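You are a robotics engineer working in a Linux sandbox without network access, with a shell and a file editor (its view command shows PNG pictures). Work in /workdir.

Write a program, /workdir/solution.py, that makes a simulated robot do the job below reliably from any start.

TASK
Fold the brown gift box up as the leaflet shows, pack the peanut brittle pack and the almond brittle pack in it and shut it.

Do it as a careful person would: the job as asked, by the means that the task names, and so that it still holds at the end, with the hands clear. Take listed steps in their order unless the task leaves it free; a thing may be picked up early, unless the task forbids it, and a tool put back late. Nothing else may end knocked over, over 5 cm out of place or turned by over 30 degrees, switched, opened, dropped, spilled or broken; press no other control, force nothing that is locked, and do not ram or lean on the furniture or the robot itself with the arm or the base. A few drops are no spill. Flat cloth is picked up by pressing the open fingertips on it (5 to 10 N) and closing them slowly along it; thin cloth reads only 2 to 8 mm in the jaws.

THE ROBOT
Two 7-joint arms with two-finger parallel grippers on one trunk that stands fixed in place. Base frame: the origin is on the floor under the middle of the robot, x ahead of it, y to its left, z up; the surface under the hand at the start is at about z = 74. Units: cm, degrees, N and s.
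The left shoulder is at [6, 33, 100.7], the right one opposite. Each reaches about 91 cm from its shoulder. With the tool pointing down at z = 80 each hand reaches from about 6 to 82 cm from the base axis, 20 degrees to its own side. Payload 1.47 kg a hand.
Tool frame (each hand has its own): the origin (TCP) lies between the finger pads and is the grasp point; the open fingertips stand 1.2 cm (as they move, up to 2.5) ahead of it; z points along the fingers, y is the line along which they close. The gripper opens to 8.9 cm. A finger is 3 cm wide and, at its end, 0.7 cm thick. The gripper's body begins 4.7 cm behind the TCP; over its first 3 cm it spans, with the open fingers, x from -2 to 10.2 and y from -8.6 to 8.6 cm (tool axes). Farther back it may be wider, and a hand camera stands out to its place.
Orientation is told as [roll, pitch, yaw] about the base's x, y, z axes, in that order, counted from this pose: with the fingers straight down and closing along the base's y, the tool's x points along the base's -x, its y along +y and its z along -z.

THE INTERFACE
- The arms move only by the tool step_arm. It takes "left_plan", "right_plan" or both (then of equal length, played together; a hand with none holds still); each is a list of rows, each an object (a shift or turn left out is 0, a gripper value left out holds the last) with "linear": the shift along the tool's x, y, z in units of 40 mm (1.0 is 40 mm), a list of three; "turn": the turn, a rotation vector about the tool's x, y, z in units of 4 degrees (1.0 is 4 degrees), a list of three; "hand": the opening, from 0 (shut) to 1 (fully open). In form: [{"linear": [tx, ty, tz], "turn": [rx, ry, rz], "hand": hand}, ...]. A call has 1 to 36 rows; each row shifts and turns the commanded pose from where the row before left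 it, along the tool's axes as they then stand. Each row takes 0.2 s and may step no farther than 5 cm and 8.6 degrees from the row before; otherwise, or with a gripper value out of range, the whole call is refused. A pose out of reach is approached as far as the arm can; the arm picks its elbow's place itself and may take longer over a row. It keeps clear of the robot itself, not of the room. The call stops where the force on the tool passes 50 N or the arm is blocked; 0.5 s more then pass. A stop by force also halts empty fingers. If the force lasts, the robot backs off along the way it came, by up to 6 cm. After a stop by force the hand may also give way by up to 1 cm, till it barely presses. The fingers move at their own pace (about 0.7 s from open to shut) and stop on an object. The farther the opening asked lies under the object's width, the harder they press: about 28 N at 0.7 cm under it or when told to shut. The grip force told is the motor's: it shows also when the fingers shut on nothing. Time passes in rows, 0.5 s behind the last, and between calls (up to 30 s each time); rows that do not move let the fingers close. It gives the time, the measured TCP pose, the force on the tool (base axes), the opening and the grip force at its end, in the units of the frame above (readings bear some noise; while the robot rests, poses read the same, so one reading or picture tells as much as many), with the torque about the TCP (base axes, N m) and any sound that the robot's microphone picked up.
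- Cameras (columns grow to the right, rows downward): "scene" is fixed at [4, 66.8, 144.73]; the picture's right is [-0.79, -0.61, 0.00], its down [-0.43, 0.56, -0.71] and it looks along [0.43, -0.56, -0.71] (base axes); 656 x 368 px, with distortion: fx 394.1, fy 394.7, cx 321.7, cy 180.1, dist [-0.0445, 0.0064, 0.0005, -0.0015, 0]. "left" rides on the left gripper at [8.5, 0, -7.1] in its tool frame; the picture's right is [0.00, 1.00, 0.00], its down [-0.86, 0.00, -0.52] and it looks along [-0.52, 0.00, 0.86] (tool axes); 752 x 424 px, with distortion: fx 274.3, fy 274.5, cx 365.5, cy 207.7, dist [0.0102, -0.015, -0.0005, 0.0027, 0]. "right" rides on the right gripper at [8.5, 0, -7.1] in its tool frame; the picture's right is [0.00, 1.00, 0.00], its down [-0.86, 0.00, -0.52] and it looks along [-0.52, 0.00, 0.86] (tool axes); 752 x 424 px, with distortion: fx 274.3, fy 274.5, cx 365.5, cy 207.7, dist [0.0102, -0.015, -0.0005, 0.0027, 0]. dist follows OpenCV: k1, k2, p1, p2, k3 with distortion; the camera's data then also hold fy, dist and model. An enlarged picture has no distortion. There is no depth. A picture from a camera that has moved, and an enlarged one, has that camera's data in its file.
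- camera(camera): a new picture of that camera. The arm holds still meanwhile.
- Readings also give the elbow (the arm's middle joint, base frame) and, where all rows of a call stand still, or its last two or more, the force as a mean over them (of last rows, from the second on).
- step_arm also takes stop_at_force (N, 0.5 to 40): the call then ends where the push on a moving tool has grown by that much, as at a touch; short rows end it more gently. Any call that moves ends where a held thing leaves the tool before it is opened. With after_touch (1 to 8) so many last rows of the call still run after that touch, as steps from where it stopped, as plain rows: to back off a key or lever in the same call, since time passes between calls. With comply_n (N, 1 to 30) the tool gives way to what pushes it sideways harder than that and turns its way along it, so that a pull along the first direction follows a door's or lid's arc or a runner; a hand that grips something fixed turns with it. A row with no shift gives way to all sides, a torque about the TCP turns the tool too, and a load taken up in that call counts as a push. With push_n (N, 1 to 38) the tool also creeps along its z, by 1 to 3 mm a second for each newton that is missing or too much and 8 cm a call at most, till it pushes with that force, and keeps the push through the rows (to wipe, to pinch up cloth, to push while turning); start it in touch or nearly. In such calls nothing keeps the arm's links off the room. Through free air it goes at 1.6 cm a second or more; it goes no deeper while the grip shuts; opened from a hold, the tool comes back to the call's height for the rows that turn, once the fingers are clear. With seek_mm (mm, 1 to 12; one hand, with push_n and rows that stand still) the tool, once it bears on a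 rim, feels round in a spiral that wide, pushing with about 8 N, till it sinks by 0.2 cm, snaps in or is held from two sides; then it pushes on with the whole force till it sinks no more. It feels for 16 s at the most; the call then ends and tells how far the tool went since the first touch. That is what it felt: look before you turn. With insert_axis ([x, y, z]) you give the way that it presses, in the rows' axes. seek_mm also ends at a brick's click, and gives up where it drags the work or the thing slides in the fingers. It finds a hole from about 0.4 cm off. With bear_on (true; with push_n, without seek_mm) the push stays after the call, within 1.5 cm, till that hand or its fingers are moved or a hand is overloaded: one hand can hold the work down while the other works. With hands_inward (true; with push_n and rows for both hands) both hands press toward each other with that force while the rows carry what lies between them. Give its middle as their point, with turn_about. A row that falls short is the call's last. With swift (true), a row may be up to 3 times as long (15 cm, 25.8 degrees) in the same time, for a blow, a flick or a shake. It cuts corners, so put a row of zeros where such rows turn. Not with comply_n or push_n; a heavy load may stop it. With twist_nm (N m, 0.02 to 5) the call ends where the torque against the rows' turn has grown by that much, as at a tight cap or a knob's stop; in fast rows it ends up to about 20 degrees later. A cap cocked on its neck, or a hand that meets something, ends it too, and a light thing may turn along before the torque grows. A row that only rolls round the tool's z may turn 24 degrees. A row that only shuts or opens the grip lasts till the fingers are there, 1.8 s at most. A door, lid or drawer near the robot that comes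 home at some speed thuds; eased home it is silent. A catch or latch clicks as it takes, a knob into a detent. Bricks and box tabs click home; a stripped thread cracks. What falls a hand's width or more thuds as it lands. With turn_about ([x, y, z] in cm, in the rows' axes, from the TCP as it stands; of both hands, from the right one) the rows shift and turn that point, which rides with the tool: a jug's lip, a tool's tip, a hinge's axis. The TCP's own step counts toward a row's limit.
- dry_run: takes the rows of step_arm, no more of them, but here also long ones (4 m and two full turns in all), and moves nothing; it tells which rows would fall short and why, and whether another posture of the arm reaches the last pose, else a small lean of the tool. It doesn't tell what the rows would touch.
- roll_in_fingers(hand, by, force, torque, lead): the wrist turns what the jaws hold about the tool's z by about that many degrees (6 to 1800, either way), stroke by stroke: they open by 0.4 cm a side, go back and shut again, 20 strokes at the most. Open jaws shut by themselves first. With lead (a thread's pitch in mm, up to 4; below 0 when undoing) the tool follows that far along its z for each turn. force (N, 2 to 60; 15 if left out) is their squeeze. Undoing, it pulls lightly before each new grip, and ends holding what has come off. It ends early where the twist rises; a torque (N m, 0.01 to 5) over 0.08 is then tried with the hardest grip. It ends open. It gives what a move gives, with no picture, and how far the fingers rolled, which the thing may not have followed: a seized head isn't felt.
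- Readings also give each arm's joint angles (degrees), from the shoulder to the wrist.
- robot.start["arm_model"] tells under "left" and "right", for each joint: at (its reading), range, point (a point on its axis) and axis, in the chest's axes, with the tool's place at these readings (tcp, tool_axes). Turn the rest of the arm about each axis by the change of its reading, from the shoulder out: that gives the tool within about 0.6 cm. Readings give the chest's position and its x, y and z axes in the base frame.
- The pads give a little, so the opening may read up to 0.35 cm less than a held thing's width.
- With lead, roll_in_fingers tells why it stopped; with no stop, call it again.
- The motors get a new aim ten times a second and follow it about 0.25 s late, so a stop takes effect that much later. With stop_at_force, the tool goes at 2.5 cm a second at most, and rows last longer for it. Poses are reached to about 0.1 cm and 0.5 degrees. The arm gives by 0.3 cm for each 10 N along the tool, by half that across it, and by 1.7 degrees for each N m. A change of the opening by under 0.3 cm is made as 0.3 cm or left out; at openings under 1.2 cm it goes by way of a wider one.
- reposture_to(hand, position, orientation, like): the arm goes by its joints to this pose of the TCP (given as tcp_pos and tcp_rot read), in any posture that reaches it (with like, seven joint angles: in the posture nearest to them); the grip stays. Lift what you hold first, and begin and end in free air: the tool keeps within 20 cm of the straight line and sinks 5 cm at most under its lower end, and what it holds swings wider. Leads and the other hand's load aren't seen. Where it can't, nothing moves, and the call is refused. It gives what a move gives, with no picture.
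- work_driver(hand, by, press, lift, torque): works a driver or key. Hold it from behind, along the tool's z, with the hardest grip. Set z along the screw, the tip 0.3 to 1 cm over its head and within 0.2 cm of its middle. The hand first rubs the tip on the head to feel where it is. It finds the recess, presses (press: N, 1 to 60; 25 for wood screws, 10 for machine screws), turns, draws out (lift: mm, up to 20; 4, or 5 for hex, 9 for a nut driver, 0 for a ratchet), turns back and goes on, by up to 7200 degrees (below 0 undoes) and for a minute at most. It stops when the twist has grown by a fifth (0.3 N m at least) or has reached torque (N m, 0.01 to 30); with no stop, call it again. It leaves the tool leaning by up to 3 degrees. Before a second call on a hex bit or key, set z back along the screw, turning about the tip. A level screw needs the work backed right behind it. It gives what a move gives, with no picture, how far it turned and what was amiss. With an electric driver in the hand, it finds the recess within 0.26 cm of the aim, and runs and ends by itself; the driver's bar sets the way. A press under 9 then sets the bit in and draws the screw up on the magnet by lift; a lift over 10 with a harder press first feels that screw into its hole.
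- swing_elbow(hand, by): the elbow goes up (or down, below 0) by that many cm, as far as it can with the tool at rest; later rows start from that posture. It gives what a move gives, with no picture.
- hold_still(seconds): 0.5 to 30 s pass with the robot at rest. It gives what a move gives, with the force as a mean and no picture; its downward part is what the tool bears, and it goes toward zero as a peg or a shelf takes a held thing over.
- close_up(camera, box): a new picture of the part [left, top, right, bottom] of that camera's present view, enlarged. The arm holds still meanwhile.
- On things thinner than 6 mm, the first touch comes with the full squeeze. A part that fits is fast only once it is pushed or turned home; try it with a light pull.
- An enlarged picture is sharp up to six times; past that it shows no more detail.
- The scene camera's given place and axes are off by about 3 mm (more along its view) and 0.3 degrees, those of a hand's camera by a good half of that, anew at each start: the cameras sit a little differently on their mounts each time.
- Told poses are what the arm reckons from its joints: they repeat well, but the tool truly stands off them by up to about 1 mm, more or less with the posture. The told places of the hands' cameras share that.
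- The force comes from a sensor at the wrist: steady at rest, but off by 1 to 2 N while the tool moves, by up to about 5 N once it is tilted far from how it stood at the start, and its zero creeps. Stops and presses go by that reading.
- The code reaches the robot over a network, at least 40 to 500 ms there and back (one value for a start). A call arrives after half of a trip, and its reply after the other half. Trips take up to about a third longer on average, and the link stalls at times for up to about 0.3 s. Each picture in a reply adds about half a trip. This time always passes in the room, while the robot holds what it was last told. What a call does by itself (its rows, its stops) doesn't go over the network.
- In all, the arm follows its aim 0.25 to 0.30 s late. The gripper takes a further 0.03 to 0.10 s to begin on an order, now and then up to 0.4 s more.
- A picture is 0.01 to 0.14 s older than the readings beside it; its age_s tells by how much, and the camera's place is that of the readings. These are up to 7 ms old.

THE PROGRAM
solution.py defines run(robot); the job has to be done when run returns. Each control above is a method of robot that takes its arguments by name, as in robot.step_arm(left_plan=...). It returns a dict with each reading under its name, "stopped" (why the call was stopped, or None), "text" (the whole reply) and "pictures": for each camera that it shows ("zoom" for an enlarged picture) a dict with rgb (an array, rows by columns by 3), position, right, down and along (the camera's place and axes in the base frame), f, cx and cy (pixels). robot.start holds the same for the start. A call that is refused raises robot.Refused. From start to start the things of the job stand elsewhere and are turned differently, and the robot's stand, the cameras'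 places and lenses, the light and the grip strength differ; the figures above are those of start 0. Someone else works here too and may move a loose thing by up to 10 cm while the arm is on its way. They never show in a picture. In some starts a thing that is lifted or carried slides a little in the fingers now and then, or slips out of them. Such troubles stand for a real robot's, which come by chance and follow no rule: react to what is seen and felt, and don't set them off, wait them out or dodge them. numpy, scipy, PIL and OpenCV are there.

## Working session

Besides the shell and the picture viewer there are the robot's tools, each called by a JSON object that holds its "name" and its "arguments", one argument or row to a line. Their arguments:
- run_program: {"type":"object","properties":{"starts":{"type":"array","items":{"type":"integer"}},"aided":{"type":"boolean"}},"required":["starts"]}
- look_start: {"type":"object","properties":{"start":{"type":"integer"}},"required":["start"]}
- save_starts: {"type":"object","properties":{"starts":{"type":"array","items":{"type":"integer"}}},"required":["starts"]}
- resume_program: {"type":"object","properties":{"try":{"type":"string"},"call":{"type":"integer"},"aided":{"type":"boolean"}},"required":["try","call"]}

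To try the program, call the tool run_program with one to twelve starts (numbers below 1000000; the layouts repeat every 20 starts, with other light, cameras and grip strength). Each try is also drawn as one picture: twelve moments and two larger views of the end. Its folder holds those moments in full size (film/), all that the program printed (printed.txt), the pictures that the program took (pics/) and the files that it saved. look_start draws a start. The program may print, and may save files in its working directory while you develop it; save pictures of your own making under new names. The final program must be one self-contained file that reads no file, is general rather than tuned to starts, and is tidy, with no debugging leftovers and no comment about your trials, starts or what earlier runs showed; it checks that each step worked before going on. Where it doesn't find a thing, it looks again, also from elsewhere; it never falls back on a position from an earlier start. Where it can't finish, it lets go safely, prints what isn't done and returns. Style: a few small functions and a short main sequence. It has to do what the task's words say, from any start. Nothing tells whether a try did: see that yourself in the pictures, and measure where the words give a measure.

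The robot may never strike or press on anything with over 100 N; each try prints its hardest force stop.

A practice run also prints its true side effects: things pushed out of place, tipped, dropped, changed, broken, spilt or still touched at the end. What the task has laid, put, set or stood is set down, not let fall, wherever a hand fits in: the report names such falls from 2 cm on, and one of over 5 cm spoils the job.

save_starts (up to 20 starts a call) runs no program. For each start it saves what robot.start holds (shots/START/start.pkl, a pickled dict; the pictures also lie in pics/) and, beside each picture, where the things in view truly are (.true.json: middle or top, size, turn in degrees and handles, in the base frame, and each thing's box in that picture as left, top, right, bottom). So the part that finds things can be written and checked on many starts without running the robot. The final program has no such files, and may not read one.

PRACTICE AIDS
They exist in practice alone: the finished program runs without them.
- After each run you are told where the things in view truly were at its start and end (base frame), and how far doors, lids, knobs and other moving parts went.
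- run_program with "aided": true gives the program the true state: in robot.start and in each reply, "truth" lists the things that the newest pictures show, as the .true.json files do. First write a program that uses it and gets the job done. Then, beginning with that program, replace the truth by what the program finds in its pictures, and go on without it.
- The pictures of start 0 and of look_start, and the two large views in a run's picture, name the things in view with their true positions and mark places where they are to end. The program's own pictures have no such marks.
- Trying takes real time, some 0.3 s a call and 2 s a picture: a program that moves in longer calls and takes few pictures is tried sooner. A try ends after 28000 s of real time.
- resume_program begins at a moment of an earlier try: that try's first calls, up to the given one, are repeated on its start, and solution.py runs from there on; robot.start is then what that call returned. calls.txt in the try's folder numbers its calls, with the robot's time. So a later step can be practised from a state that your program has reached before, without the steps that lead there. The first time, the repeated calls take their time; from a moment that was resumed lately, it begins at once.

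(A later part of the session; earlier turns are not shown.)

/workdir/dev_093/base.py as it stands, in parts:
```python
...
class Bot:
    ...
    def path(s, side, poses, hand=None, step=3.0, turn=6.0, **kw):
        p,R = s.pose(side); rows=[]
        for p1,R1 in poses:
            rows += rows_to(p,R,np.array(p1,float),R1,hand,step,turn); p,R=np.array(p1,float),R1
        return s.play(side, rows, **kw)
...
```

{"name": "run_program", "arguments": {
  "starts": [11001,12104,13225,14349,15471,16592,17614,18735,19858,20979]
}}

```text
start 11001: the program ran to its end; ended at 1101 s after 673 calls; force stops 0; side effects: none; picture: runs/096_start11001/film.png
truly, at the start (base frame, cm): brown gift box middle [39.9, 10.0, 74.1], turned -9.0 degrees; peanut brittle pack middle [46.0, -21.5, 75.7], turned 180.0 degrees; brown gift box inside top [39.9, 10.1, 74.3], turned -9.0 degrees; almond brittle pack middle [36.6, -21.4, 75.7], turned 180.0 degrees; brittle board middle [41.3, -21.5, 74.4], turned 180.0 degrees; brown gift box front wall middle [38.3, 0.2, 74.1], turned to -0.0 degrees (shut 90.0, open 0.0); brown gift box left side middle [29.1, 11.8, 74.1], turned to 0.0 degrees (shut 90.0, open 0.0); brown gift box wall top middle [37.9, -2.4, 74.1], turned to -0.0 degrees (shut 90.0, open 0.0); brown gift box back wall middle [41.5, 19.8, 74.1], turned to -0.0 degrees (shut 90.0, open 0.0); brown gift box right side middle [50.7, 8.2, 74.1], turned to 0.0 degrees (shut 90.0, open 0.0); brown gift box left front ear middle [27.5, 1.7, 74.1], turned to -0.0 degrees (shut 90.0, open 0.0); brown gift box inner wall middle [37.5, -4.9, 74.1], turned to 0.0 degrees (shut 90.0, open 0.0); brown gift box right front ear middle [49.0, -1.8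, 74.1], turned to -0.0 degrees (shut 90.0, open 0.0); brown gift box left back ear middle [30.8, 21.5, 74.1], turned to 0.0 degrees (shut 90.0, open 0.0); brown gift box right back ear middle [52.3, 17.9, 74.1], turned to 0.0 degrees (shut 90.0, open 0.0); brown gift box lid middle [43.1, 29.0, 74.1], turned to 0.0 degrees (shut 90.0, open 0.0)
truly, at the end (base frame, cm): brown gift box middle [46.1, 11.2, 74.1], turned 0.0 degrees; brown gift box inside top [46.1, 11.4, 74.3], turned 0.0 degrees; brown gift box left lid wing middle [38.1, 11.5, 76.9], turned to 95.5 degrees (shut 90.0, open 0.0); brown gift box left side middle [37.4, 11.2, 76.4], turned to 89.1 degrees (shut 90.0, open 0.0); brown gift box lid middle [46.1, 11.8, 78.6], turned to 91.7 degrees (shut 90.0, open 0.0); brown gift box wall top middle [46.1, 3.9, 78.7], turned to 89.1 degrees (shut 90.0, open 0.0); brown gift box left back ear middle [39.9, 18.5, 76.4], turned to 89.5 degrees (shut 90.0, open 0.0); brown gift box lid flap middle [46.1, 4.6, 76.7], turned to 88.2 degrees (shut 90.0, open 0.0); brown gift box inner wall middle [46.1, 4.2, 76.4], turned to 90.0 degrees (shut 90.0, open 0.0); brown gift box front wall middle [46.1, 3.5, 76.4], turned to 89.3 degrees (shut 90.0, open 0.0); brown gift box back wall middle [46.1, 18.9, 76.4], turned to 88.8 degrees (shut 90.0, open 0.0); brittle board middle [41.3, -21.5, 74.4], turned 180.0 degrees; brown gift box right lid wing middle [54.1, 11.5, 76.9], turned to 96.2 degrees (shut 90.0, open 0.0); brown gift box right side middle [54.8, 11.2, 76.4], turned to 89.1 degrees (shut 90.0, open 0.0)
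truly, parts that move: brown gift box front wall turns from 90 (shut) to 0 (open) degrees: -0 at the start, -0 to 90.6 on the way, 89.3 at the end; brown gift box left side turns from 90 (shut) to 0 (open) degrees: 0 at the start, 0 to 144 on the way, 89.1 at the end; brown gift box wall top turns from 90 (shut) to 0 (open) degrees: -0 at the start, -0 to 98.1 on the way, 89.1 at the end; brown gift box back wall turns from 90 (shut) to 0 (open) degrees: -0 at the start, -0 to 90.7 on the way, 88.8 at the end; brown gift box right side turns from 90 (shut) to 0 (open) degrees: 0 at the start, 0 to 146.5 on the way, 89.1 at the end; brown gift box left front ear turns from 90 (shut) to 0 (open) degrees: -0 at the start, -22.4 to 156.6 on the way, 89.6 at the end; brown gift box inner wall turns from 90 (shut) to 0 (open) degrees: 0 at the start, 0 to 108.8 on the way, 90 at the end; brown gift box right front ear turns from 90 (shut) to 0 (open) degrees: -0 at the start, -27.9 to 156.2 on the way, 89.6 at the end
The box is folded, packed and shut.

start 12104: the program ran to its end; ended at 1259 s after 699 calls; force stops 1, the hardest at 50 N; side effects: none; picture: runs/096_start12104/film.png
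truly, at the start (base frame, cm): brown gift box middle [48.0, 19.1, 74.1], turned 3.0 degrees; peanut brittle pack middle [43.7, -24.6, 75.7], turned 22.0 degrees; brown gift box inside top [48.0, 19.2, 74.3], turned 3.0 degrees; almond brittle pack middle [52.4, -21.2, 75.7], turned 22.0 degrees; brown gift box left front ear middle [37.6, 8.4, 74.1], turned to -0.0 degrees (shut 90.0, open 0.0); brittle board middle [48.1, -22.9, 74.4], turned 22.0 degrees; brown gift box left side middle [37.1, 18.5, 74.1], turned to 0.0 degrees (shut 90.0, open 0.0); brown gift box front wall middle [48.5, 9.2, 74.1], turned to -0.0 degrees (shut 90.0, open 0.0); brown gift box wall top middle [48.6, 6.6, 74.1], turned to -0.0 degrees (shut 90.0, open 0.0); brown gift box inner wall middle [48.8, 4.0, 74.1], turned to 0.0 degrees (shut 90.0, open 0.0); brown gift box left back ear middle [36.6, 28.4, 74.1], turned to 0.0 degrees (shut 90.0, open 0.0); brown gift box back wall middle [47.5, 29.0, 74.1], turned to -0.0 degrees (shut 90.0, open 0.0); brown gift box right front ear middle [59.4, 9.5, 74.1], turned to -0.0 degrees (shut 90.0, open 0.0); brown gift box right side middle [58.9, 19.6, 74.1], turned to 0.0 degrees (shut 90.0, open 0.0); brown gift box left lid wing middle [37.1, 38.2, 74.1], turned to 0.0 degrees (shut 90.0, open 0.0); brown gift box right back ear middle [58.4, 29.5, 74.1], turned to 0.0 degrees (shut 90.0, open 0.0)
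truly, at the end (base frame, cm): brown gift box middle [46.4, 12.2, 74.1], turned 0.0 degrees; brown gift box inside top [46.4, 12.4, 74.3], turned 0.0 degrees; brown gift box left lid wing middle [38.4, 12.5, 76.9], turned to 95.9 degrees (shut 90.0, open 0.0); brown gift box left side middle [37.8, 12.2, 76.4], turned to 89.1 degrees (shut 90.0, open 0.0); brown gift box lid middle [46.4, 12.8, 78.6], turned to 91.9 degrees (shut 90.0, open 0.0); brown gift box wall top middle [46.4, 4.9, 78.7], turned to 80.9 degrees (shut 90.0, open 0.0); brown gift box left back ear middle [40.3, 19.6, 76.4], turned to 89.4 degrees (shut 90.0, open 0.0); brown gift box lid flap middle [46.4, 5.6, 76.7], turned to 88.0 degrees (shut 90.0, open 0.0); brown gift box inner wall middle [46.4, 5.2, 76.5], turned to 98.1 degrees (shut 90.0, open 0.0); brown gift box front wall middle [46.4, 4.5, 76.4], turned to 89.4 degrees (shut 90.0, open 0.0); brown gift box back wall middle [46.4, 19.9, 76.4], turned to 88.6 degrees (shut 90.0, open 0.0); brittle board middle [48.2, -22.9, 74.4], turned 22.0 degrees; brown gift box right side middle [55.1, 12.2, 76.4], turned to 89.1 degrees (shut 90.0, open 0.0)
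truly, parts that move: brown gift box left front ear turns from 90 (shut) to 0 (open) degrees: -0 at the start, -26.4 to 156.3 on the way, 89.6 at the end; brown gift box left side turns from 90 (shut) to 0 (open) degrees: 0 at the start, 0 to 145.5 on the way, 89.1 at the end; brown gift box front wall turns from 90 (shut) to 0 (open) degrees: -0 at the start, -0 to 90.8 on the way, 89.4 at the end; brown gift box wall top turns from 90 (shut) to 0 (open) degrees: -0 at the start, -0 to 98.2 on the way, 80.9 at the end; brown gift box inner wall turns from 90 (shut) to 0 (open) degrees: 0 at the start, 0 to 109.5 on the way, 98.1 at the end; brown gift box left back ear turns from 90 (shut) to 0 (open) degrees: 0 at the start, -26.4 to 160.1 on the way, 89.4 at the end; brown gift box back wall turns from 90 (shut) to 0 (open) degrees: -0 at the start, -0 to 90.6 on the way, 88.6 at the end; brown gift box right front ear turns from 90 (shut) to 0 (open) degrees: -0 at the start, -27.9 to 155.7 on the way, 89.6 at the end
The box is folded, packed and shut.

start 13225: the program ran to its end; ended at 1109 s after 649 calls; force stops 0; side effects: none; picture: runs/096_start13225/film.png
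truly, at the start (base frame, cm): brown gift box middle [41.3, 13.8, 74.1], turned 9.0 degrees; peanut brittle pack middle [50.2, -24.5, 75.7], turned 135.0 degrees; brown gift box inside top [41.2, 14.0, 74.3], turned 9.0 degrees; almond brittle pack middle [43.5, -17.9, 75.7], turned 135.0 degrees; brown gift box right back ear middle [50.4, 25.3, 74.1], turned to 0.0 degrees (shut 90.0, open 0.0); brown gift box back wall middle [39.6, 23.6, 74.1], turned to -0.0 degrees (shut 90.0, open 0.0); brown gift box right lid wing middle [47.8, 34.8, 74.1], turned to 0.0 degrees (shut 90.0, open 0.0); brown gift box right side middle [52.0, 15.6, 74.1], turned to 0.0 degrees (shut 90.0, open 0.0); brown gift box lid middle [38.1, 32.9, 74.1], turned to 0.0 degrees (shut 90.0, open 0.0); brittle board middle [46.8, -21.2, 74.4], turned 135.0 degrees; brown gift box left back ear middle [28.9, 21.8, 74.1], turned to 0.0 degrees (shut 90.0, open 0.0); brown gift box lid flap middle [36.6, 41.7, 74.1], turned to 0.0 degrees (shut 90.0, open 0.0); brown gift box left lid wing middle [28.3, 31.6, 74.1], turned to 0.0 degrees (shut 90.0, open 0.0); brown gift box right front ear middle [53.7, 5.6, 74.1], turned to -0.0 degrees (shut 90.0, open 0.0); brown gift box left side middle [30.5, 12.0, 74.1], turned to 0.0 degrees (shut 90.0, open 0.0); brown gift box front wall middle [42.9, 4.0, 74.1], turned to -0.0 degrees (shut 90.0, open 0.0)
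truly, at the end (base frame, cm): brown gift box middle [45.9, 10.8, 74.1], turned 0.0 degrees; brown gift box inside top [45.9, 10.9, 74.3], turned 0.0 degrees; brown gift box left lid wing middle [37.9, 11.1, 76.9], turned to 95.2 degrees (shut 90.0, open 0.0); brown gift box left side middle [37.2, 10.7, 76.4], turned to 89.2 degrees (shut 90.0, open 0.0); brown gift box lid middle [45.9, 11.4, 78.6], turned to 92.1 degrees (shut 90.0, open 0.0); brown gift box wall top middle [45.9, 3.4, 78.7], turned to 89.1 degrees (shut 90.0, open 0.0); brown gift box lid flap middle [45.9, 4.2, 76.7], turned to 87.8 degrees (shut 90.0, open 0.0); brown gift box inner wall middle [45.9, 3.8, 76.4], turned to 90.0 degrees (shut 90.0, open 0.0); brown gift box front wall middle [45.9, 3.1, 76.4], turned to 89.3 degrees (shut 90.0, open 0.0); brown gift box back wall middle [45.9, 18.5, 76.4], turned to 88.6 degrees (shut 90.0, open 0.0); brown gift box right lid wing middle [53.9, 11.1, 76.9], turned to 96.7 degrees (shut 90.0, open 0.0); brittle board middle [46.8, -21.2, 74.4], turned 135.0 degrees; brown gift box right side middle [54.6, 10.8, 76.4], turned to 89.2 degrees (shut 90.0, open 0.0)
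truly, parts that move: brown gift box right back ear turns from 90 (shut) to 0 (open) degrees: 0 at the start, -28.2 to 159.4 on the way, 89.5 at the end; brown gift box back wall turns from 90 (shut) to 0 (open) degrees: -0 at the start, -0 to 90.6 on the way, 88.6 at the end; brown gift box right lid wing turns from 90 (shut) to 0 (open) degrees: 0 at the start, 0 to 164.8 on the way, 96.7 at the end; brown gift box right side turns from 90 (shut) to 0 (open) degrees: 0 at the start, 0 to 146.7 on the way, 89.2 at the end; brown gift box lid turns from 90 (shut) to 0 (open) degrees: 0 at the start, 0 to 107.6 on the way, 92.1 at the end; brown gift box left back ear turns from 90 (shut) to 0 (open) degrees: 0 at the start, -38.1 to 159.7 on the way, 89.4 at the end; brown gift box lid flap turns from 90 (shut) to 0 (open) degrees: 0 at the start, 0 to 103.9 on the way, 87.8 at the end; brown gift box left lid wing turns from 90 (shut) to 0 (open) degrees: 0 at the start, 0 to 162 on the way, 95.2 at the end
The box is folded, packed and shut.

start 14349: the program ran to its end; ended at 1165 s after 673 calls; force stops 0; side effects: none; picture: runs/096_start14349/film.png
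truly, at the start (base frame, cm): brown gift box middle [47.5, 14.1, 74.1], turned -82.0 degrees; peanut brittle pack middle [49.0, -14.4, 75.7], turned -135.0 degrees; brown gift box inside top [47.7, 14.1, 74.3], turned -82.0 degrees; almond brittle pack middle [42.3, -21.0, 75.7], turned -135.0 degrees; brittle board middle [45.6, -17.7, 74.4], turned -135.0 degrees; brown gift box front wall middle [37.7, 12.8, 74.1], turned to -0.0 degrees (shut 90.0, open 0.0); brown gift box left side middle [46.1, 24.9, 74.1], turned to 0.0 degrees (shut 90.0, open 0.0); brown gift box left front ear middle [36.0, 23.6, 74.1], turned to -0.0 degrees (shut 90.0, open 0.0); brown gift box wall top middle [35.1, 12.5, 74.1], turned to -0.0 degrees (shut 90.0, open 0.0); brown gift box inner wall middle [32.6, 12.1, 74.1], turned to 0.0 degrees (shut 90.0, open 0.0); brown gift box right front ear middle [38.9, 2.0, 74.1], turned to -0.0 degrees (shut 90.0, open 0.0); brown gift box right side middle [49.0, 3.3, 74.1], turned to 0.0 degrees (shut 90.0, open 0.0); brown gift box back wall middle [57.4, 15.4, 74.1], turned to -0.0 degrees (shut 90.0, open 0.0); brown gift box left back ear middle [55.9, 26.2, 74.1], turned to 0.0 degrees (shut 90.0, open 0.0); brown gift box right back ear middle [58.8, 4.6, 74.1], turned to 0.0 degrees (shut 90.0, open 0.0); brown gift box lid middle [66.7, 16.7, 74.1], turned to 0.0 degrees (shut 90.0, open 0.0)
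truly, at the end (base frame, cm): brown gift box middle [46.0, 11.6, 74.1], turned 0.0 degrees; brown gift box inside top [46.0, 11.8, 74.3], turned 0.0 degrees; brown gift box left lid wing middle [38.0, 12.1, 76.8], turned to 94.9 degrees (shut 90.0, open 0.0); brown gift box left side middle [37.4, 11.6, 76.4], turned to 89.7 degrees (shut 90.0, open 0.0); brown gift box lid middle [46.0, 12.3, 78.6], turned to 93.5 degrees (shut 90.0, open 0.0); brown gift box wall top middle [46.0, 4.3, 78.7], turned to 90.0 degrees (shut 90.0, open 0.0); brown gift box left back ear middle [39.9, 19.0, 76.4], turned to 89.4 degrees (shut 90.0, open 0.0); brown gift box lid flap middle [46.0, 5.1, 76.7], turned to 86.1 degrees (shut 90.0, open 0.0); brown gift box inner wall middle [46.0, 4.7, 76.4], turned to 89.1 degrees (shut 90.0, open 0.0); brown gift box front wall middle [46.0, 3.9, 76.4], turned to 89.3 degrees (shut 90.0, open 0.0); brown gift box back wall middle [46.1, 19.4, 76.4], turned to 87.3 degrees (shut 90.0, open 0.0); brown gift box right lid wing middle [54.1, 12.1, 76.8], turned to 95.4 degrees (shut 90.0, open 0.0); brown gift box right side middle [54.7, 11.6, 76.4], turned to 89.8 degrees (shut 90.0, open 0.0); brittle board middle [45.6, -17.7, 74.4], turned -135.0 degrees
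truly, parts that move: brown gift box front wall turns from 90 (shut) to 0 (open) degrees: -0 at the start, -0 to 90.6 on the way, 89.3 at the end; brown gift box left side turns from 90 (shut) to 0 (open) degrees: 0 at the start, 0 to 146.3 on the way, 89.7 at the end; brown gift box left front ear turns from 90 (shut) to 0 (open) degrees: -0 at the start, -27.9 to 155.8 on the way, 89.6 at the end; brown gift box wall top turns from 90 (shut) to 0 (open) degrees: -0 at the start, -0 to 98.1 on the way, 90 at the end; brown gift box inner wall turns from 90 (shut) to 0 (open) degrees: 0 at the start, 0 to 108.5 on the way, 89.1 at the end; brown gift box right front ear turns from 90 (shut) to 0 (open) degrees: -0 at the start, -33.3 to 156.8 on the way, 89.6 at the end; brown gift box right side turns from 90 (shut) to 0 (open) degrees: 0 at the start, 0 to 147.9 on the way, 89.8 at the end; brown gift box back wall turns from 90 (shut) to 0 (open) degrees: -0 at the start, -0 to 90.6 on the way, 87.3 at the end
The box is folded, packed and shut.

start 15471: the program ran to its end; ended at 1185 s after 670 calls; force stops 0; side effects: none; picture: runs/096_start15471/film.png
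truly, at the start (base frame, cm): brown gift box middle [45.4, 7.2, 74.1], turned 50.0 degrees; peanut brittle pack middle [49.0, -29.5, 75.7], turned 138.0 degrees; brown gift box inside top [45.3, 7.3, 74.3], turned 50.0 degrees; almond brittle pack middle [42.0, -23.3, 75.7], turned 138.0 degrees; brown gift box back wall middle [37.8, 13.6, 74.1], turned to -0.0 degrees (shut 90.0, open 0.0); brown gift box right side middle [52.5, 15.5, 74.1], turned to -0.0 degrees (shut 90.0, open 0.0); brown gift box right back ear middle [44.9, 21.9, 74.1], turned to 0.0 degrees (shut 90.0, open 0.0); brown gift box front wall middle [53.0, 0.8, 74.1], turned to -0.0 degrees (shut 90.0, open 0.0); brown gift box left side middle [38.3, -1.1, 74.1], turned to 0.0 degrees (shut 90.0, open 0.0); brown gift box left back ear middle [30.8, 5.3, 74.1], turned to 0.0 degrees (shut 90.0, open 0.0); brown gift box right front ear middle [60.2, 8.9, 74.1], turned to -0.0 degrees (shut 90.0, open 0.0); brown gift box wall top middle [54.9, -0.9, 74.1], turned to -0.0 degrees (shut 90.0, open 0.0); brown gift box lid middle [30.7, 19.7, 74.1], turned to -0.0 degrees (shut 90.0, open 0.0); brown gift box right lid wing middle [36.8, 27.4, 74.1], turned to 0.0 degrees (shut 90.0, open 0.0); brown gift box inner wall middle [56.9, -2.5, 74.1], turned to 0.0 degrees (shut 90.0, open 0.0); brown gift box left front ear middle [46.1, -7.7, 74.1], turned to -0.0 degrees (shut 90.0, open 0.0)
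truly, at the end (base frame, cm): brown gift box middle [46.0, 11.8, 74.1], turned 0.0 degrees; brown gift box inside top [46.0, 11.9, 74.3], turned 0.0 degrees; brown gift box left lid wing middle [37.9, 12.2, 76.9], turned to 95.1 degrees (shut 90.0, open 0.0); brown gift box left side middle [37.3, 11.8, 76.4], turned to 89.9 degrees (shut 90.0, open 0.0); brown gift box lid middle [46.0, 12.5, 78.6], turned to 93.2 degrees (shut 90.0, open 0.0); brown gift box wall top middle [45.9, 4.4, 78.7], turned to 90.1 degrees (shut 90.0, open 0.0); brown gift box lid flap middle [45.9, 5.2, 76.7], turned to 86.4 degrees (shut 90.0, open 0.0); brown gift box inner wall middle [45.9, 4.8, 76.4], turned to 89.0 degrees (shut 90.0, open 0.0); brown gift box front wall middle [45.9, 4.1, 76.4], turned to 89.3 degrees (shut 90.0, open 0.0); brown gift box back wall middle [46.0, 19.5, 76.4], turned to 87.3 degrees (shut 90.0, open 0.0); brittle board middle [45.5, -26.4, 74.4], turned 138.0 degrees; brown gift box right lid wing middle [54.0, 12.2, 76.9], turned to 97.1 degrees (shut 90.0, open 0.0); brown gift box right side middle [54.6, 11.7, 76.4], turned to 89.3 degrees (shut 90.0, open 0.0)
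truly, parts that move: brown gift box back wall turns from 90 (shut) to 0 (open) degrees: -0 at the start, -0 to 90.6 on the way, 87.3 at the end; brown gift box right side turns from 90 (shut) to 0 (open) degrees: -0 at the start, -0 to 145.5 on the way, 89.3 at the end; brown gift box right back ear turns from 90 (shut) to 0 (open) degrees: 0 at the start, -26.2 to 160.7 on the way, 90.7 at the end; brown gift box front wall turns from 90 (shut) to 0 (open) degrees: -0 at the start, -0 to 90.6 on the way, 89.3 at the end; brown gift box left side turns from 90 (shut) to 0 (open) degrees: 0 at the start, 0 to 150.5 on the way, 89.9 at the end; brown gift box left back ear turns from 90 (shut) to 0 (open) degrees: 0 at the start, -44.5 to 160.3 on the way, 90.6 at the end; brown gift box right front ear turns from 90 (shut) to 0 (open) degrees: -0 at the start, -26.2 to 156.5 on the way, 89.6 at the end; brown gift box wall top turns from 90 (shut) to 0 (open) degrees: -0 at the start, -0 to 98.1 on the way, 90.1 at the end
The box is folded, packed and shut.

start 16592: the program ran to its end; ended at 1153 s after 676 calls; force stops 0; side effects: none; picture: runs/096_start16592/film.png
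truly, at the start (base frame, cm): brown gift box middle [51.1, 19.6, 74.1], turned -54.0 degrees; peanut brittle pack middle [49.3, -14.1, 75.7], turned -115.0 degrees; brown gift box inside top [51.2, 19.7, 74.3], turned -54.0 degrees; almond brittle pack middle [45.3, -22.6, 75.7], turned -115.0 degrees; brittle board middle [47.3, -18.3, 74.4], turned -115.0 degrees; brown gift box left side middle [44.6, 28.4, 74.1], turned to 0.0 degrees (shut 90.0, open 0.0); brown gift box front wall middle [43.1, 13.8, 74.1], turned to -0.0 degrees (shut 90.0, open 0.0); brown gift box back wall middle [59.1, 25.5, 74.1], turned to -0.0 degrees (shut 90.0, open 0.0); brown gift box wall top middle [41.0, 12.2, 74.1], turned to -0.0 degrees (shut 90.0, open 0.0); brown gift box left front ear middle [36.4, 22.4, 74.1], turned to -0.0 degrees (shut 90.0, open 0.0); brown gift box left back ear middle [52.6, 34.2, 74.1], turned to 0.0 degrees (shut 90.0, open 0.0); brown gift box right side middle [57.5, 10.8, 74.1], turned to 0.0 degrees (shut 90.0, open 0.0); brown gift box inner wall middle [38.9, 10.7, 74.1], turned to 0.0 degrees (shut 90.0, open 0.0); brown gift box right front ear middle [49.3, 4.8, 74.1], turned to -0.0 degrees (shut 90.0, open 0.0); brown gift box right back ear middle [65.5, 16.7, 74.1], turned to 0.0 degrees (shut 90.0, open 0.0); brown gift box lid middle [66.7, 31.1, 74.1], turned to 0.0 degrees (shut 90.0, open 0.0)
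truly, at the end (base frame, cm): brown gift box middle [46.0, 11.4, 74.1], turned 0.0 degrees; brown gift box inside top [46.0, 11.5, 74.3], turned 0.0 degrees; brown gift box left lid wing middle [37.9, 11.7, 76.9], turned to 94.2 degrees (shut 90.0, open 0.0); brown gift box left side middle [37.3, 11.3, 76.4], turned to 89.2 degrees (shut 90.0, open 0.0); brown gift box lid middle [46.0, 12.1, 78.6], turned to 92.8 degrees (shut 90.0, open 0.0); brown gift box wall top middle [46.1, 4.0, 78.7], turned to 88.4 degrees (shut 90.0, open 0.0); brown gift box left back ear middle [39.8, 18.6, 76.4], turned to 91.9 degrees (shut 90.0, open 0.0); brown gift box lid flap middle [46.0, 4.8, 76.8], turned to 86.8 degrees (shut 90.0, open 0.0); brown gift box inner wall middle [46.0, 4.4, 76.5], turned to 90.7 degrees (shut 90.0, open 0.0); brown gift box front wall middle [46.1, 3.7, 76.4], turned to 89.3 degrees (shut 90.0, open 0.0); brown gift box back wall middle [46.0, 19.1, 76.4], turned to 87.5 degrees (shut 90.0, open 0.0); brown gift box right lid wing middle [54.0, 11.8, 76.9], turned to 96.7 degrees (shut 90.0, open 0.0); brittle board middle [47.3, -18.3, 74.4], turned -115.0 degrees; brown gift box right side middle [54.7, 11.4, 76.4], turned to 89.2 degrees (shut 90.0, open 0.0)
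truly, parts that move: brown gift box left side turns from 90 (shut) to 0 (open) degrees: 0 at the start, 0 to 146.4 on the way, 89.2 at the end; brown gift box front wall turns from 90 (shut) to 0 (open) degrees: -0 at the start, -0 to 90.6 on the way, 89.3 at the end; brown gift box back wall turns from 90 (shut) to 0 (open) degrees: -0 at the start, -0 to 90.6 on the way, 87.5 at the end; brown gift box wall top turns from 90 (shut) to 0 (open) degrees: -0 at the start, -0 to 98.2 on the way, 88.4 at the end; brown gift box left front ear turns from 90 (shut) to 0 (open) degrees: -0 at the start, -27.9 to 157.1 on the way, 89.6 at the end; brown gift box left back ear turns from 90 (shut) to 0 (open) degrees: 0 at the start, -27.9 to 161.5 on the way, 91.9 at the end; brown gift box right side turns from 90 (shut) to 0 (open) degrees: 0 at the start, 0 to 146.4 on the way, 89.2 at the end; brown gift box inner wall turns from 90 (shut) to 0 (open) degrees: 0 at the start, 0 to 108.9 on the way, 90.7 at the end
The box is folded, packed and shut.

start 17614: the program ran to its end; ended at 1268 s after 708 calls; force stops 0; side effects: none; picture: runs/096_start17614/film.png
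truly, at the start (base frame, cm): brown gift box middle [54.9, 0.3, 74.1], turned -46.0 degrees; peanut brittle pack middle [52.0, -31.7, 75.7], turned 141.0 degrees; brown gift box inside top [55.1, 0.4, 74.3], turned -46.0 degrees; almond brittle pack middle [44.6, -25.9, 75.7], turned 141.0 degrees; brown gift box left side middle [47.3, 8.1, 74.1], turned to 0.0 degrees (shut 90.0, open 0.0); brown gift box left back ear middle [54.4, 15.0, 74.1], turned to 0.0 degrees (shut 90.0, open 0.0); brown gift box left front ear middle [40.0, 1.0, 74.1], turned to -0.0 degrees (shut 90.0, open 0.0); brown gift box back wall middle [62.0, 7.2, 74.1], turned to -0.0 degrees (shut 90.0, open 0.0); brown gift box front wall middle [47.8, -6.6, 74.1], turned to -0.0 degrees (shut 90.0, open 0.0); brown gift box wall top middle [46.0, -8.4, 74.1], turned to -0.0 degrees (shut 90.0, open 0.0); brown gift box left lid wing middle [62.1, 21.1, 74.1], turned to 0.0 degrees (shut 90.0, open 0.0); brown gift box inner wall middle [44.1, -10.2, 74.1], turned to 0.0 degrees (shut 90.0, open 0.0); brown gift box lid middle [68.8, 13.8, 74.1], turned to 0.0 degrees (shut 90.0, open 0.0); brittle board middle [48.3, -28.8, 74.4], turned 141.0 degrees; brown gift box right side middle [62.6, -7.5, 74.1], turned to 0.0 degrees (shut 90.0, open 0.0); brown gift box right back ear middle [69.6, -0.6, 74.1], turned to 0.0 degrees (shut 90.0, open 0.0)
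truly, at the end (base frame, cm): brown gift box middle [46.0, 12.2, 74.1], turned 0.0 degrees; brown gift box inside top [46.0, 12.3, 74.3], turned 0.0 degrees; brown gift box left lid wing middle [37.9, 12.5, 76.9], turned to 94.0 degrees (shut 90.0, open 0.0); brown gift box left side middle [37.3, 12.1, 76.4], turned to 89.2 degrees (shut 90.0, open 0.0); brown gift box lid middle [46.0, 12.8, 78.6], turned to 93.0 degrees (shut 90.0, open 0.0); brown gift box wall top middle [46.1, 4.8, 78.7], turned to 87.9 degrees (shut 90.0, open 0.0); brown gift box left back ear middle [39.8, 19.5, 76.4], turned to 89.4 degrees (shut 90.0, open 0.0); brown gift box lid flap middle [46.1, 5.6, 76.7], turned to 86.7 degrees (shut 90.0, open 0.0); brown gift box inner wall middle [46.1, 5.2, 76.5], turned to 91.1 degrees (shut 90.0, open 0.0); brown gift box front wall middle [46.1, 4.5, 76.4], turned to 89.3 degrees (shut 90.0, open 0.0); brown gift box back wall middle [45.9, 19.9, 76.4], turned to 87.5 degrees (shut 90.0, open 0.0); brown gift box right lid wing middle [54.0, 12.6, 76.9], turned to 96.8 degrees (shut 90.0, open 0.0); brittle board middle [48.3, -28.8, 74.4], turned 141.0 degrees; brown gift box right side middle [54.7, 12.2, 76.4], turned to 89.2 degrees (shut 90.0, open 0.0)
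truly, parts that move: brown gift box left side turns from 90 (shut) to 0 (open) degrees: 0 at the start, 0 to 147.6 on the way, 89.2 at the end; brown gift box left back ear turns from 90 (shut) to 0 (open) degrees: 0 at the start, -32.5 to 159.8 on the way, 89.4 at the end; brown gift box left front ear turns from 90 (shut) to 0 (open) degrees: -0 at the start, -32.5 to 156.7 on the way, 89.6 at the end; brown gift box back wall turns from 90 (shut) to 0 (open) degrees: -0 at the start, -0 to 90.6 on the way, 87.5 at the end; brown gift box front wall turns from 90 (shut) to 0 (open) degrees: -0 at the start, -0 to 90.5 on the way, 89.3 at the end; brown gift box wall top turns from 90 (shut) to 0 (open) degrees: -0 at the start, -0 to 98.3 on the way, 87.9 at the end; brown gift box left lid wing turns from 90 (shut) to 0 (open) degrees: 0 at the start, 0 to 162.9 on the way, 94 at the end; brown gift box inner wall turns from 90 (shut) to 0 (open) degrees: 0 at the start, 0 to 108.8 on the way, 91.1 at the end
The box is folded, packed and shut.

start 18735: the program ran to its end; ended at 1125 s after 671 calls; force stops 0; side effects: none; picture: runs/096_start18735/film.png
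truly, at the start (base frame, cm): brown gift box middle [45.5, 18.9, 74.1], turned -56.0 degrees; peanut brittle pack middle [56.2, -12.2, 75.7], turned -156.0 degrees; brown gift box inside top [45.6, 19.0, 74.3], turned -56.0 degrees; almond brittle pack middle [47.6, -16.0, 75.7], turned -156.0 degrees; brittle board middle [51.9, -14.1, 74.4], turned -156.0 degrees; brown gift box right front ear middle [43.2, 4.2, 74.1], turned to -0.0 degrees (shut 90.0, open 0.0); brown gift box right side middle [51.6, 9.9, 74.1], turned to 0.0 degrees (shut 90.0, open 0.0); brown gift box left side middle [39.4, 27.9, 74.1], turned to 0.0 degrees (shut 90.0, open 0.0); brown gift box left front ear middle [31.0, 22.2, 74.1], turned to -0.0 degrees (shut 90.0, open 0.0); brown gift box left back ear middle [47.5, 33.5, 74.1], turned to 0.0 degrees (shut 90.0, open 0.0); brown gift box wall top middle [35.2, 11.9, 74.1], turned to -0.0 degrees (shut 90.0, open 0.0); brown gift box front wall middle [37.3, 13.3, 74.1], turned to -0.0 degrees (shut 90.0, open 0.0); brown gift box inner wall middle [33.0, 10.4, 74.1], turned to 0.0 degrees (shut 90.0, open 0.0); brown gift box right back ear middle [59.8, 15.4, 74.1], turned to 0.0 degrees (shut 90.0, open 0.0); brown gift box back wall middle [53.7, 24.5, 74.1], turned to -0.0 degrees (shut 90.0, open 0.0); brown gift box left lid wing middle [56.1, 38.1, 74.1], turned to 0.0 degrees (shut 90.0, open 0.0)
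truly, at the end (base frame, cm): brown gift box middle [46.0, 12.0, 74.1], turned 0.0 degrees; brown gift box inside top [46.0, 12.1, 74.3], turned 0.0 degrees; brown gift box left lid wing middle [38.0, 12.4, 76.8], turned to 95.6 degrees (shut 90.0, open 0.0); brown gift box left side middle [37.3, 11.9, 76.4], turned to 89.3 degrees (shut 90.0, open 0.0); brown gift box lid middle [46.0, 12.7, 78.5], turned to 93.3 degrees (shut 90.0, open 0.0); brown gift box wall top middle [46.0, 4.6, 78.7], turned to 88.9 degrees (shut 90.0, open 0.0); brown gift box left back ear middle [39.8, 19.2, 76.4], turned to 90.8 degrees (shut 90.0, open 0.0); brown gift box lid flap middle [46.0, 5.4, 76.6], turned to 86.4 degrees (shut 90.0, open 0.0); brown gift box inner wall middle [46.0, 5.0, 76.4], turned to 90.1 degrees (shut 90.0, open 0.0); brown gift box front wall middle [46.0, 4.3, 76.4], turned to 89.3 degrees (shut 90.0, open 0.0); brown gift box back wall middle [46.0, 19.7, 76.4], turned to 87.7 degrees (shut 90.0, open 0.0); brown gift box right lid wing middle [54.0, 12.4, 76.8], turned to 96.7 degrees (shut 90.0, open 0.0); brown gift box right side middle [54.7, 12.0, 76.4], turned to 89.2 degrees (shut 90.0, open 0.0); brittle board middle [51.9, -14.1, 74.4], turned -156.0 degrees
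truly, parts that move: brown gift box right front ear turns from 90 (shut) to 0 (open) degrees: -0 at the start, -35.2 to 156.3 on the way, 89.6 at the end; brown gift box right side turns from 90 (shut) to 0 (open) degrees: 0 at the start, 0 to 148.4 on the way, 89.2 at the end; brown gift box left side turns from 90 (shut) to 0 (open) degrees: 0 at the start, 0 to 147.2 on the way, 89.3 at the end; brown gift box left front ear turns from 90 (shut) to 0 (open) degrees: -0 at the start, -30.6 to 155.2 on the way, 89.6 at the end; brown gift box left back ear turns from 90 (shut) to 0 (open) degrees: 0 at the start, -30.5 to 161.1 on the way, 90.8 at the end; brown gift box wall top turns from 90 (shut) to 0 (open) degrees: -0 at the start, -0 to 98.1 on the way, 88.9 at the end; brown gift box front wall turns from 90 (shut) to 0 (open) degrees: -0 at the start, -0 to 90.5 on the way, 89.3 at the end; brown gift box inner wall turns from 90 (shut) to 0 (open) degrees: 0 at the start, 0 to 108.5 on the way, 90.1 at the end
The box is folded, packed and shut.

start 19858: the program ran to its end; ended at 1061 s after 665 calls; force stops 0; side effects: none; picture: runs/096_start19858/film.png
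truly, at the start (base frame, cm): brown gift box middle [55.3, 14.3, 74.1], turned -9.0 degrees; peanut brittle pack middle [52.1, -20.5, 75.7], turned -177.0 degrees; brown gift box inside top [55.3, 14.4, 74.3], turned -9.0 degrees; almond brittle pack middle [42.7, -21.0, 75.7], turned -177.0 degrees; brown gift box left side middle [44.5, 15.9, 74.1], turned to 0.0 degrees (shut 90.0, open 0.0); brown gift box left front ear middle [43.0, 5.9, 74.1], turned to -0.0 degrees (shut 90.0, open 0.0); brittle board middle [47.4, -20.8, 74.4], turned -177.0 degrees; brown gift box left back ear middle [46.0, 25.7, 74.1], turned to 0.0 degrees (shut 90.0, open 0.0); brown gift box front wall middle [53.8, 4.4, 74.1], turned to -0.0 degrees (shut 90.0, open 0.0); brown gift box wall top middle [53.4, 1.9, 74.1], turned to -0.0 degrees (shut 90.0, open 0.0); brown gift box back wall middle [56.8, 24.1, 74.1], turned to -0.0 degrees (shut 90.0, open 0.0); brown gift box inner wall middle [53.0, -0.6, 74.1], turned to 0.0 degrees (shut 90.0, open 0.0); brown gift box left lid wing middle [48.5, 35.2, 74.1], turned to 0.0 degrees (shut 90.0, open 0.0); brown gift box right side middle [66.1, 12.6, 74.1], turned to 0.0 degrees (shut 90.0, open 0.0); brown gift box right front ear middle [64.5, 2.5, 74.1], turned to -0.0 degrees (shut 90.0, open 0.0); brown gift box lid middle [58.2, 33.4, 74.1], turned to 0.0 degrees (shut 90.0, open 0.0)
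truly, at the end (base frame, cm): brown gift box middle [45.9, 11.6, 74.1], turned 0.0 degrees; brown gift box inside top [45.9, 11.8, 74.3], turned 0.0 degrees; brown gift box left lid wing middle [37.8, 12.0, 76.9], turned to 95.0 degrees (shut 90.0, open 0.0); brown gift box left side middle [37.2, 11.6, 76.4], turned to 89.5 degrees (shut 90.0, open 0.0); brown gift box lid middle [45.9, 12.3, 78.6], turned to 93.4 degrees (shut 90.0, open 0.0); brown gift box wall top middle [45.9, 4.3, 78.7], turned to 90.3 degrees (shut 90.0, open 0.0); brown gift box left back ear middle [39.7, 18.9, 76.4], turned to 89.4 degrees (shut 90.0, open 0.0); brown gift box lid flap middle [45.9, 5.1, 76.7], turned to 86.1 degrees (shut 90.0, open 0.0); brown gift box inner wall middle [45.9, 4.7, 76.4], turned to 88.8 degrees (shut 90.0, open 0.0); brown gift box front wall middle [45.9, 3.9, 76.4], turned to 89.3 degrees (shut 90.0, open 0.0); brown gift box back wall middle [45.8, 19.4, 76.4], turned to 87.3 degrees (shut 90.0, open 0.0); brown gift box right lid wing middle [53.9, 12.1, 76.9], turned to 96.1 degrees (shut 90.0, open 0.0); brittle board middle [47.4, -20.8, 74.4], turned -177.0 degrees; brown gift box right side middle [54.6, 11.7, 76.4], turned to 89.3 degrees (shut 90.0, open 0.0)
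truly, parts that move: brown gift box left side turns from 90 (shut) to 0 (open) degrees: 0 at the start, 0 to 148.3 on the way, 89.5 at the end; brown gift box left front ear turns from 90 (shut) to 0 (open) degrees: -0 at the start, -35.6 to 156.2 on the way, 89.6 at the end; brown gift box left back ear turns from 90 (shut) to 0 (open) degrees: 0 at the start, -35.5 to 159.2 on the way, 89.4 at the end; brown gift box front wall turns from 90 (shut) to 0 (open) degrees: -0 at the start, -0 to 90.6 on the way, 89.3 at the end; brown gift box wall top turns from 90 (shut) to 0 (open) degrees: -0 at the start, -0 to 98.1 on the way, 90.3 at the end; brown gift box back wall turns from 90 (shut) to 0 (open) degrees: -0 at the start, -0 to 90.6 on the way, 87.3 at the end; brown gift box inner wall turns from 90 (shut) to 0 (open) degrees: 0 at the start, 0 to 108.9 on the way, 88.8 at the end; brown gift box left lid wing turns from 90 (shut) to 0 (open) degrees: 0 at the start, 0 to 162.5 on the way, 95 at the end
The box is folded, packed and shut.

start 20979: the program ran to its end; ended at 1290 s after 708 calls; force stops 0; side effects: none; picture: runs/096_start20979/film.png
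truly, at the start (base frame, cm): brown gift box middle [41.8, 10.1, 74.1], turned -113.0 degrees; peanut brittle pack middle [44.0, -24.9, 75.7], turned 41.0 degrees; brown gift box inside top [42.0, 10.0, 74.3], turned -113.0 degrees; almond brittle pack middle [51.1, -18.8, 75.7], turned 41.0 degrees; brittle board middle [47.6, -21.9, 74.4], turned 41.0 degrees; brown gift box left side middle [46.0, 20.2, 74.1], turned to 0.0 degrees (shut 90.0, open 0.0); brown gift box left front ear middle [36.6, 24.1, 74.1], turned to -0.0 degrees (shut 90.0, open 0.0); brown gift box front wall middle [32.6, 13.9, 74.1], turned to -0.0 degrees (shut 90.0, open 0.0); brown gift box wall top middle [30.3, 14.9, 74.1], turned to -0.0 degrees (shut 90.0, open 0.0); brown gift box left back ear middle [55.1, 16.3, 74.1], turned to 0.0 degrees (shut 90.0, open 0.0); brown gift box inner wall middle [27.9, 15.9, 74.1], turned to -0.0 degrees (shut 90.0, open 0.0); brown gift box back wall middle [51.0, 6.3, 74.1], turned to -0.0 degrees (shut 90.0, open 0.0); brown gift box right side middle [37.6, 0.0, 74.1], turned to 0.0 degrees (shut 90.0, open 0.0); brown gift box right lid wing middle [56.1, -6.6, 74.1], turned to 0.0 degrees (shut 90.0, open 0.0); brown gift box right front ear middle [28.2, 4.0, 74.1], turned to -0.0 degrees (shut 90.0, open 0.0); brown gift box right back ear middle [46.7, -3.8, 74.1], turned to 0.0 degrees (shut 90.0, open 0.0)
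truly, at the end (base frame, cm): brown gift box middle [46.4, 11.2, 74.1], turned 0.0 degrees; brown gift box inside top [46.4, 11.4, 74.3], turned 0.0 degrees; brown gift box left lid wing middle [38.3, 11.7, 76.9], turned to 94.9 degrees (shut 90.0, open 0.0); brown gift box left side middle [37.7, 11.3, 76.4], turned to 89.3 degrees (shut 90.0, open 0.0); brown gift box lid middle [46.4, 12.0, 78.6], turned to 93.4 degrees (shut 90.0, open 0.0); brown gift box wall top middle [46.4, 3.9, 78.7], turned to 88.9 degrees (shut 90.0, open 0.0); brown gift box left back ear middle [40.3, 18.6, 76.4], turned to 89.4 degrees (shut 90.0, open 0.0); brown gift box lid flap middle [46.4, 4.7, 76.7], turned to 86.2 degrees (shut 90.0, open 0.0); brown gift box inner wall middle [46.4, 4.3, 76.4], turned to 90.2 degrees (shut 90.0, open 0.0); brown gift box front wall middle [46.4, 3.6, 76.4], turned to 89.3 degrees (shut 90.0, open 0.0); brown gift box back wall middle [46.4, 19.0, 76.4], turned to 87.3 degrees (shut 90.0, open 0.0); brown gift box right lid wing middle [54.4, 11.6, 76.9], turned to 96.6 degrees (shut 90.0, open 0.0); brittle board middle [47.6, -21.8, 74.4], turned 41.0 degrees; brown gift box right side middle [55.1, 11.2, 76.4], turned to 89.5 degrees (shut 90.0, open 0.0)
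truly, parts that move: brown gift box left side turns from 90 (shut) to 0 (open) degrees: 0 at the start, 0 to 145 on the way, 89.3 at the end; brown gift box left front ear turns from 90 (shut) to 0 (open) degrees: -0 at the start, -24.9 to 155.6 on the way, 89.6 at the end; brown gift box front wall turns from 90 (shut) to 0 (open) degrees: -0 at the start, -0 to 90.6 on the way, 89.3 at the end; brown gift box wall top turns from 90 (shut) to 0 (open) degrees: -0 at the start, -0 to 97.9 on the way, 88.9 at the end; brown gift box left back ear turns from 90 (shut) to 0 (open) degrees: 0 at the start, -24.9 to 161.2 on the way, 89.4 at the end; brown gift box inner wall turns from 90 (shut) to 0 (open) degrees: -0 at the start, -0 to 108.8 on the way, 90.2 at the end; brown gift box back wall turns from 90 (shut) to 0 (open) degrees: -0 at the start, -0 to 90.7 on the way, 87.3 at the end; brown gift box right side turns from 90 (shut) to 0 (open) degrees: 0 at the start, 0 to 146.5 on the way, 89.5 at the end
The box is folded, packed and shut.
```

```bash
cd /workdir && md5sum solution.py final_v1.py && for d in runs/096_start*; do echo "$d calls=$(wc -l < $d/calls.txt) right=$(ls $d/pics | grep -c 'right.*png') left=$(ls $d/pics | grep -c 'left.*png')"; done; python3 - <<'E'
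from PIL import Image, ImageDraw
import glob, os
ds=sorted(glob.glob('runs/096_start*'))
W,H=376,260
m=Image.new('RGB',(W*5,H*4))
for i,d in enumerate(ds):
    r=sorted(glob.glob(d+'/pics/*_right.png'))[-1]; l=sorted(glob.glob(d+'/pics/*_left.png'))[-1]
    a=Image.open(r).convert('RGB').crop((150,70,500,330)).resize((W,H))
    b=Image.open(l).convert('RGB').resize((W,212))
    ImageDraw.Draw(a).text((4,4),d[5:]+' '+os.path.basename(r),fill=(255,255,0))
    ImageDraw.Draw(b).text((4,4),os.path.basename(l),fill=(255,255,0))
    m.paste(a,(W*(i%5),H*2*(i//5))); m.paste(b,(W*(i%5),H*(2*(i//5)+1)))
m.save('/tmp/m096.png')
E
grep -v -E '^[0-9]+ [0-9.]+ s (step_arm|camera|reposture_to|hold_still)$' runs/096_start12104/calls.txt | head; ls runs/096_start12104/pics | grep png | tr '\n' ' '; sed -n 570,628p solution.py; sed -n 833,850p solution.py
```

```text
41bbd9a45945e4156890b3f0c013d1ed  solution.py
41bbd9a45945e4156890b3f0c013d1ed  final_v1.py
runs/096_start11001 calls=673 right=8 left=36
runs/096_start12104 calls=699 right=8 left=34
runs/096_start13225 calls=649 right=8 left=35
runs/096_start14349 calls=673 right=8 left=37
runs/096_start15471 calls=670 right=8 left=36
runs/096_start16592 calls=676 right=9 left=36
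runs/096_start17614 calls=708 right=10 left=37
runs/096_start18735 calls=671 right=9 left=36
runs/096_start19858 calls=665 right=8 left=36
runs/096_start20979 calls=708 right=8 left=38
000_left.png 000_right.png 000_scene.png 007_left.png 011_left.png 015_left.png 021_left.png 023_left.png 033_left.png 076_left.png 080_left.png 119_left.png 122_left.png 145_left.png 183_right.png 344_left.png 346_left.png 356_left.png 408_left.png 442_left.png 475_left.png 506_left.png 539_left.png 547_left.png 549_left.png 556_left.png 587_left.png 594_right.png 597_left.png 601_right.png 611_left.png 636_right.png 639_left.png 642_right.png 645_left.png 649_right.png 659_left.png 683_right.png 686_left.png 691_left.png 693_left.png 701_left.png 759_left.png 

def raise_front(hand, holder, box):
    """Lift the front wall, with its top and the inner wall still in line, against the ears."""
    at = lambda out, z, lean: box.pose((0, -7.65 - out, z), leaning(tool(180), -V, lean), HALF, V)
    hand.move(box.pose((0, -15, 12), tool(180), FULL))
    prise(hand, holder, box, Flap(-12.5 * V, -V, 4.45), leaning(tool(180), -V, 3.3), 14, 48)
    hand.move(at(10.5, 2.5, 10), width=HALF, settle=1)
    hand.move(at(10, 0.35, 10))
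    rise = [(6.3 * np.cos(np.radians(a)), 6.3 * np.sin(np.radians(a)), 40 - a / 4) for a in (30, 40, 55, 70, 85, 95)]
    hand.move(*[at(*p) for p in [(9.1, 0.4, 10), (8.2, 1.2, 20), (7.1, 1.8, 30), (5.9, 2.2, 35)] + rise], step=0.7)
    hand.wait(1)
    hand.move(at(3, 6, 15), at(6, 5, 15), at(6, 11, 10))


def roll_front(hand, box):
    """With shut jaws: tip the inner wall over, press the wall's top level, and swing the inner wall down."""
    at = lambda out, z: box.pose((0, -6.15 - out, z), tool(90), 0)
    hand.move(at(10.5, 12), width=0)
    hand.move(at(10.5, 6.5))
    hand.tare()
    hand.move(at(6, 7.5), at(2.5, 8.3), at(0.8, 7.6), at(0.2, 6.4), at(0.4, 5.5), at(0.6, 5), step=0.6)
    for force in (18, 30):
        hand.bear(box.axes @ V * 1.5 - force * UP, rounds=2)
    hand.move(at(0.2, 3.8), at(-1.6, 4), at(-3.4, 3.9), at(-3.5, 2.6), at(-3, 1.5), at(-2.3, 1), step=0.5)
    hand.move(at(-3, 1.8), at(-3, 9))


def pinch_front(hand, box):
    """Hold the front wall up with one finger, turn the inner wall down with the other, and squeeze them together."""
    def go(out, z, lean, width, **options):
        hand.move(box.pose((0, -7.65 - out, z), leaning(tool(180), -V, lean), width, V), width=width, **options)
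    go(5, 10, 20, 7)
    go(4.5, 3, 35, 7)
    go(2.3, 3.3, 35, 7, step=1)
    go(0.2, 3.7, 35, 7, step=0.7)
    go(0.2, 3.7, 35, 4.4, settle=2)
    for z, lean, width in [(3.7, 15, 4.1), (3.4, 0, 4.1), (2.3, 0, 3.6), (1.3, 0, 3.1),
                           (0.6, 0, 2.6), (0.6, 0, 2.0), (0.6, 0, 1.4), (0.6, 0, 0.5)]:
        go(0.2, z, lean, width, step=0.4, swing=4, settle=1)
    hand.wait(3)
    for z, lean in [(0.9, 6), (0.6, -6), (0.9, 8), (0.6, -6), (0.9, 8), (0.6, 0)]:
        if hand.read('grip_width') > 1.2:
            go(0.2, z, lean, 0.5, swing=2, settle=2)
    hand.grip(3.5)
    hand.shift(0, 0, 9)


def press_front(hand, box):
    """Press on the wall's top, so that the inner wall's tabs go home."""
    hand.move(box.pose((0, -7.3, 8), tool(180), 0), width=0, settle=2)
    hand.move(box.pose((0, -7.3, 5.3), tool(180), 0), step=1)
    hand.tare()
    hand.touch(-UP, 1.2)
    for force in (20, 30):
        hand.bear(-force * UP)
    hand.bear(-3 * UP, rounds=1)
    hand.shift(0, 0, 4)



def fold_front(left, right, box):
    """roll the front wall over the ears till its tabs click"""
    heard = left.clicks + right.clicks
    for _ in attempts('the tabs did not click'):
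        right.swing_to(box.pose((0, -16, 20), tool(90), HALF), -270)
        for side in (1, -1):
            nudge(right, box, side)
        raise_front(right, left, box)
        left.bear(box.axes @ V * 3 - 28 * UP)
        roll_front(right, box)
        pinch_front(right, box)
        press_front(right, box)
        if left.clicks + right.clicks >= heard + 2:
            return box
```

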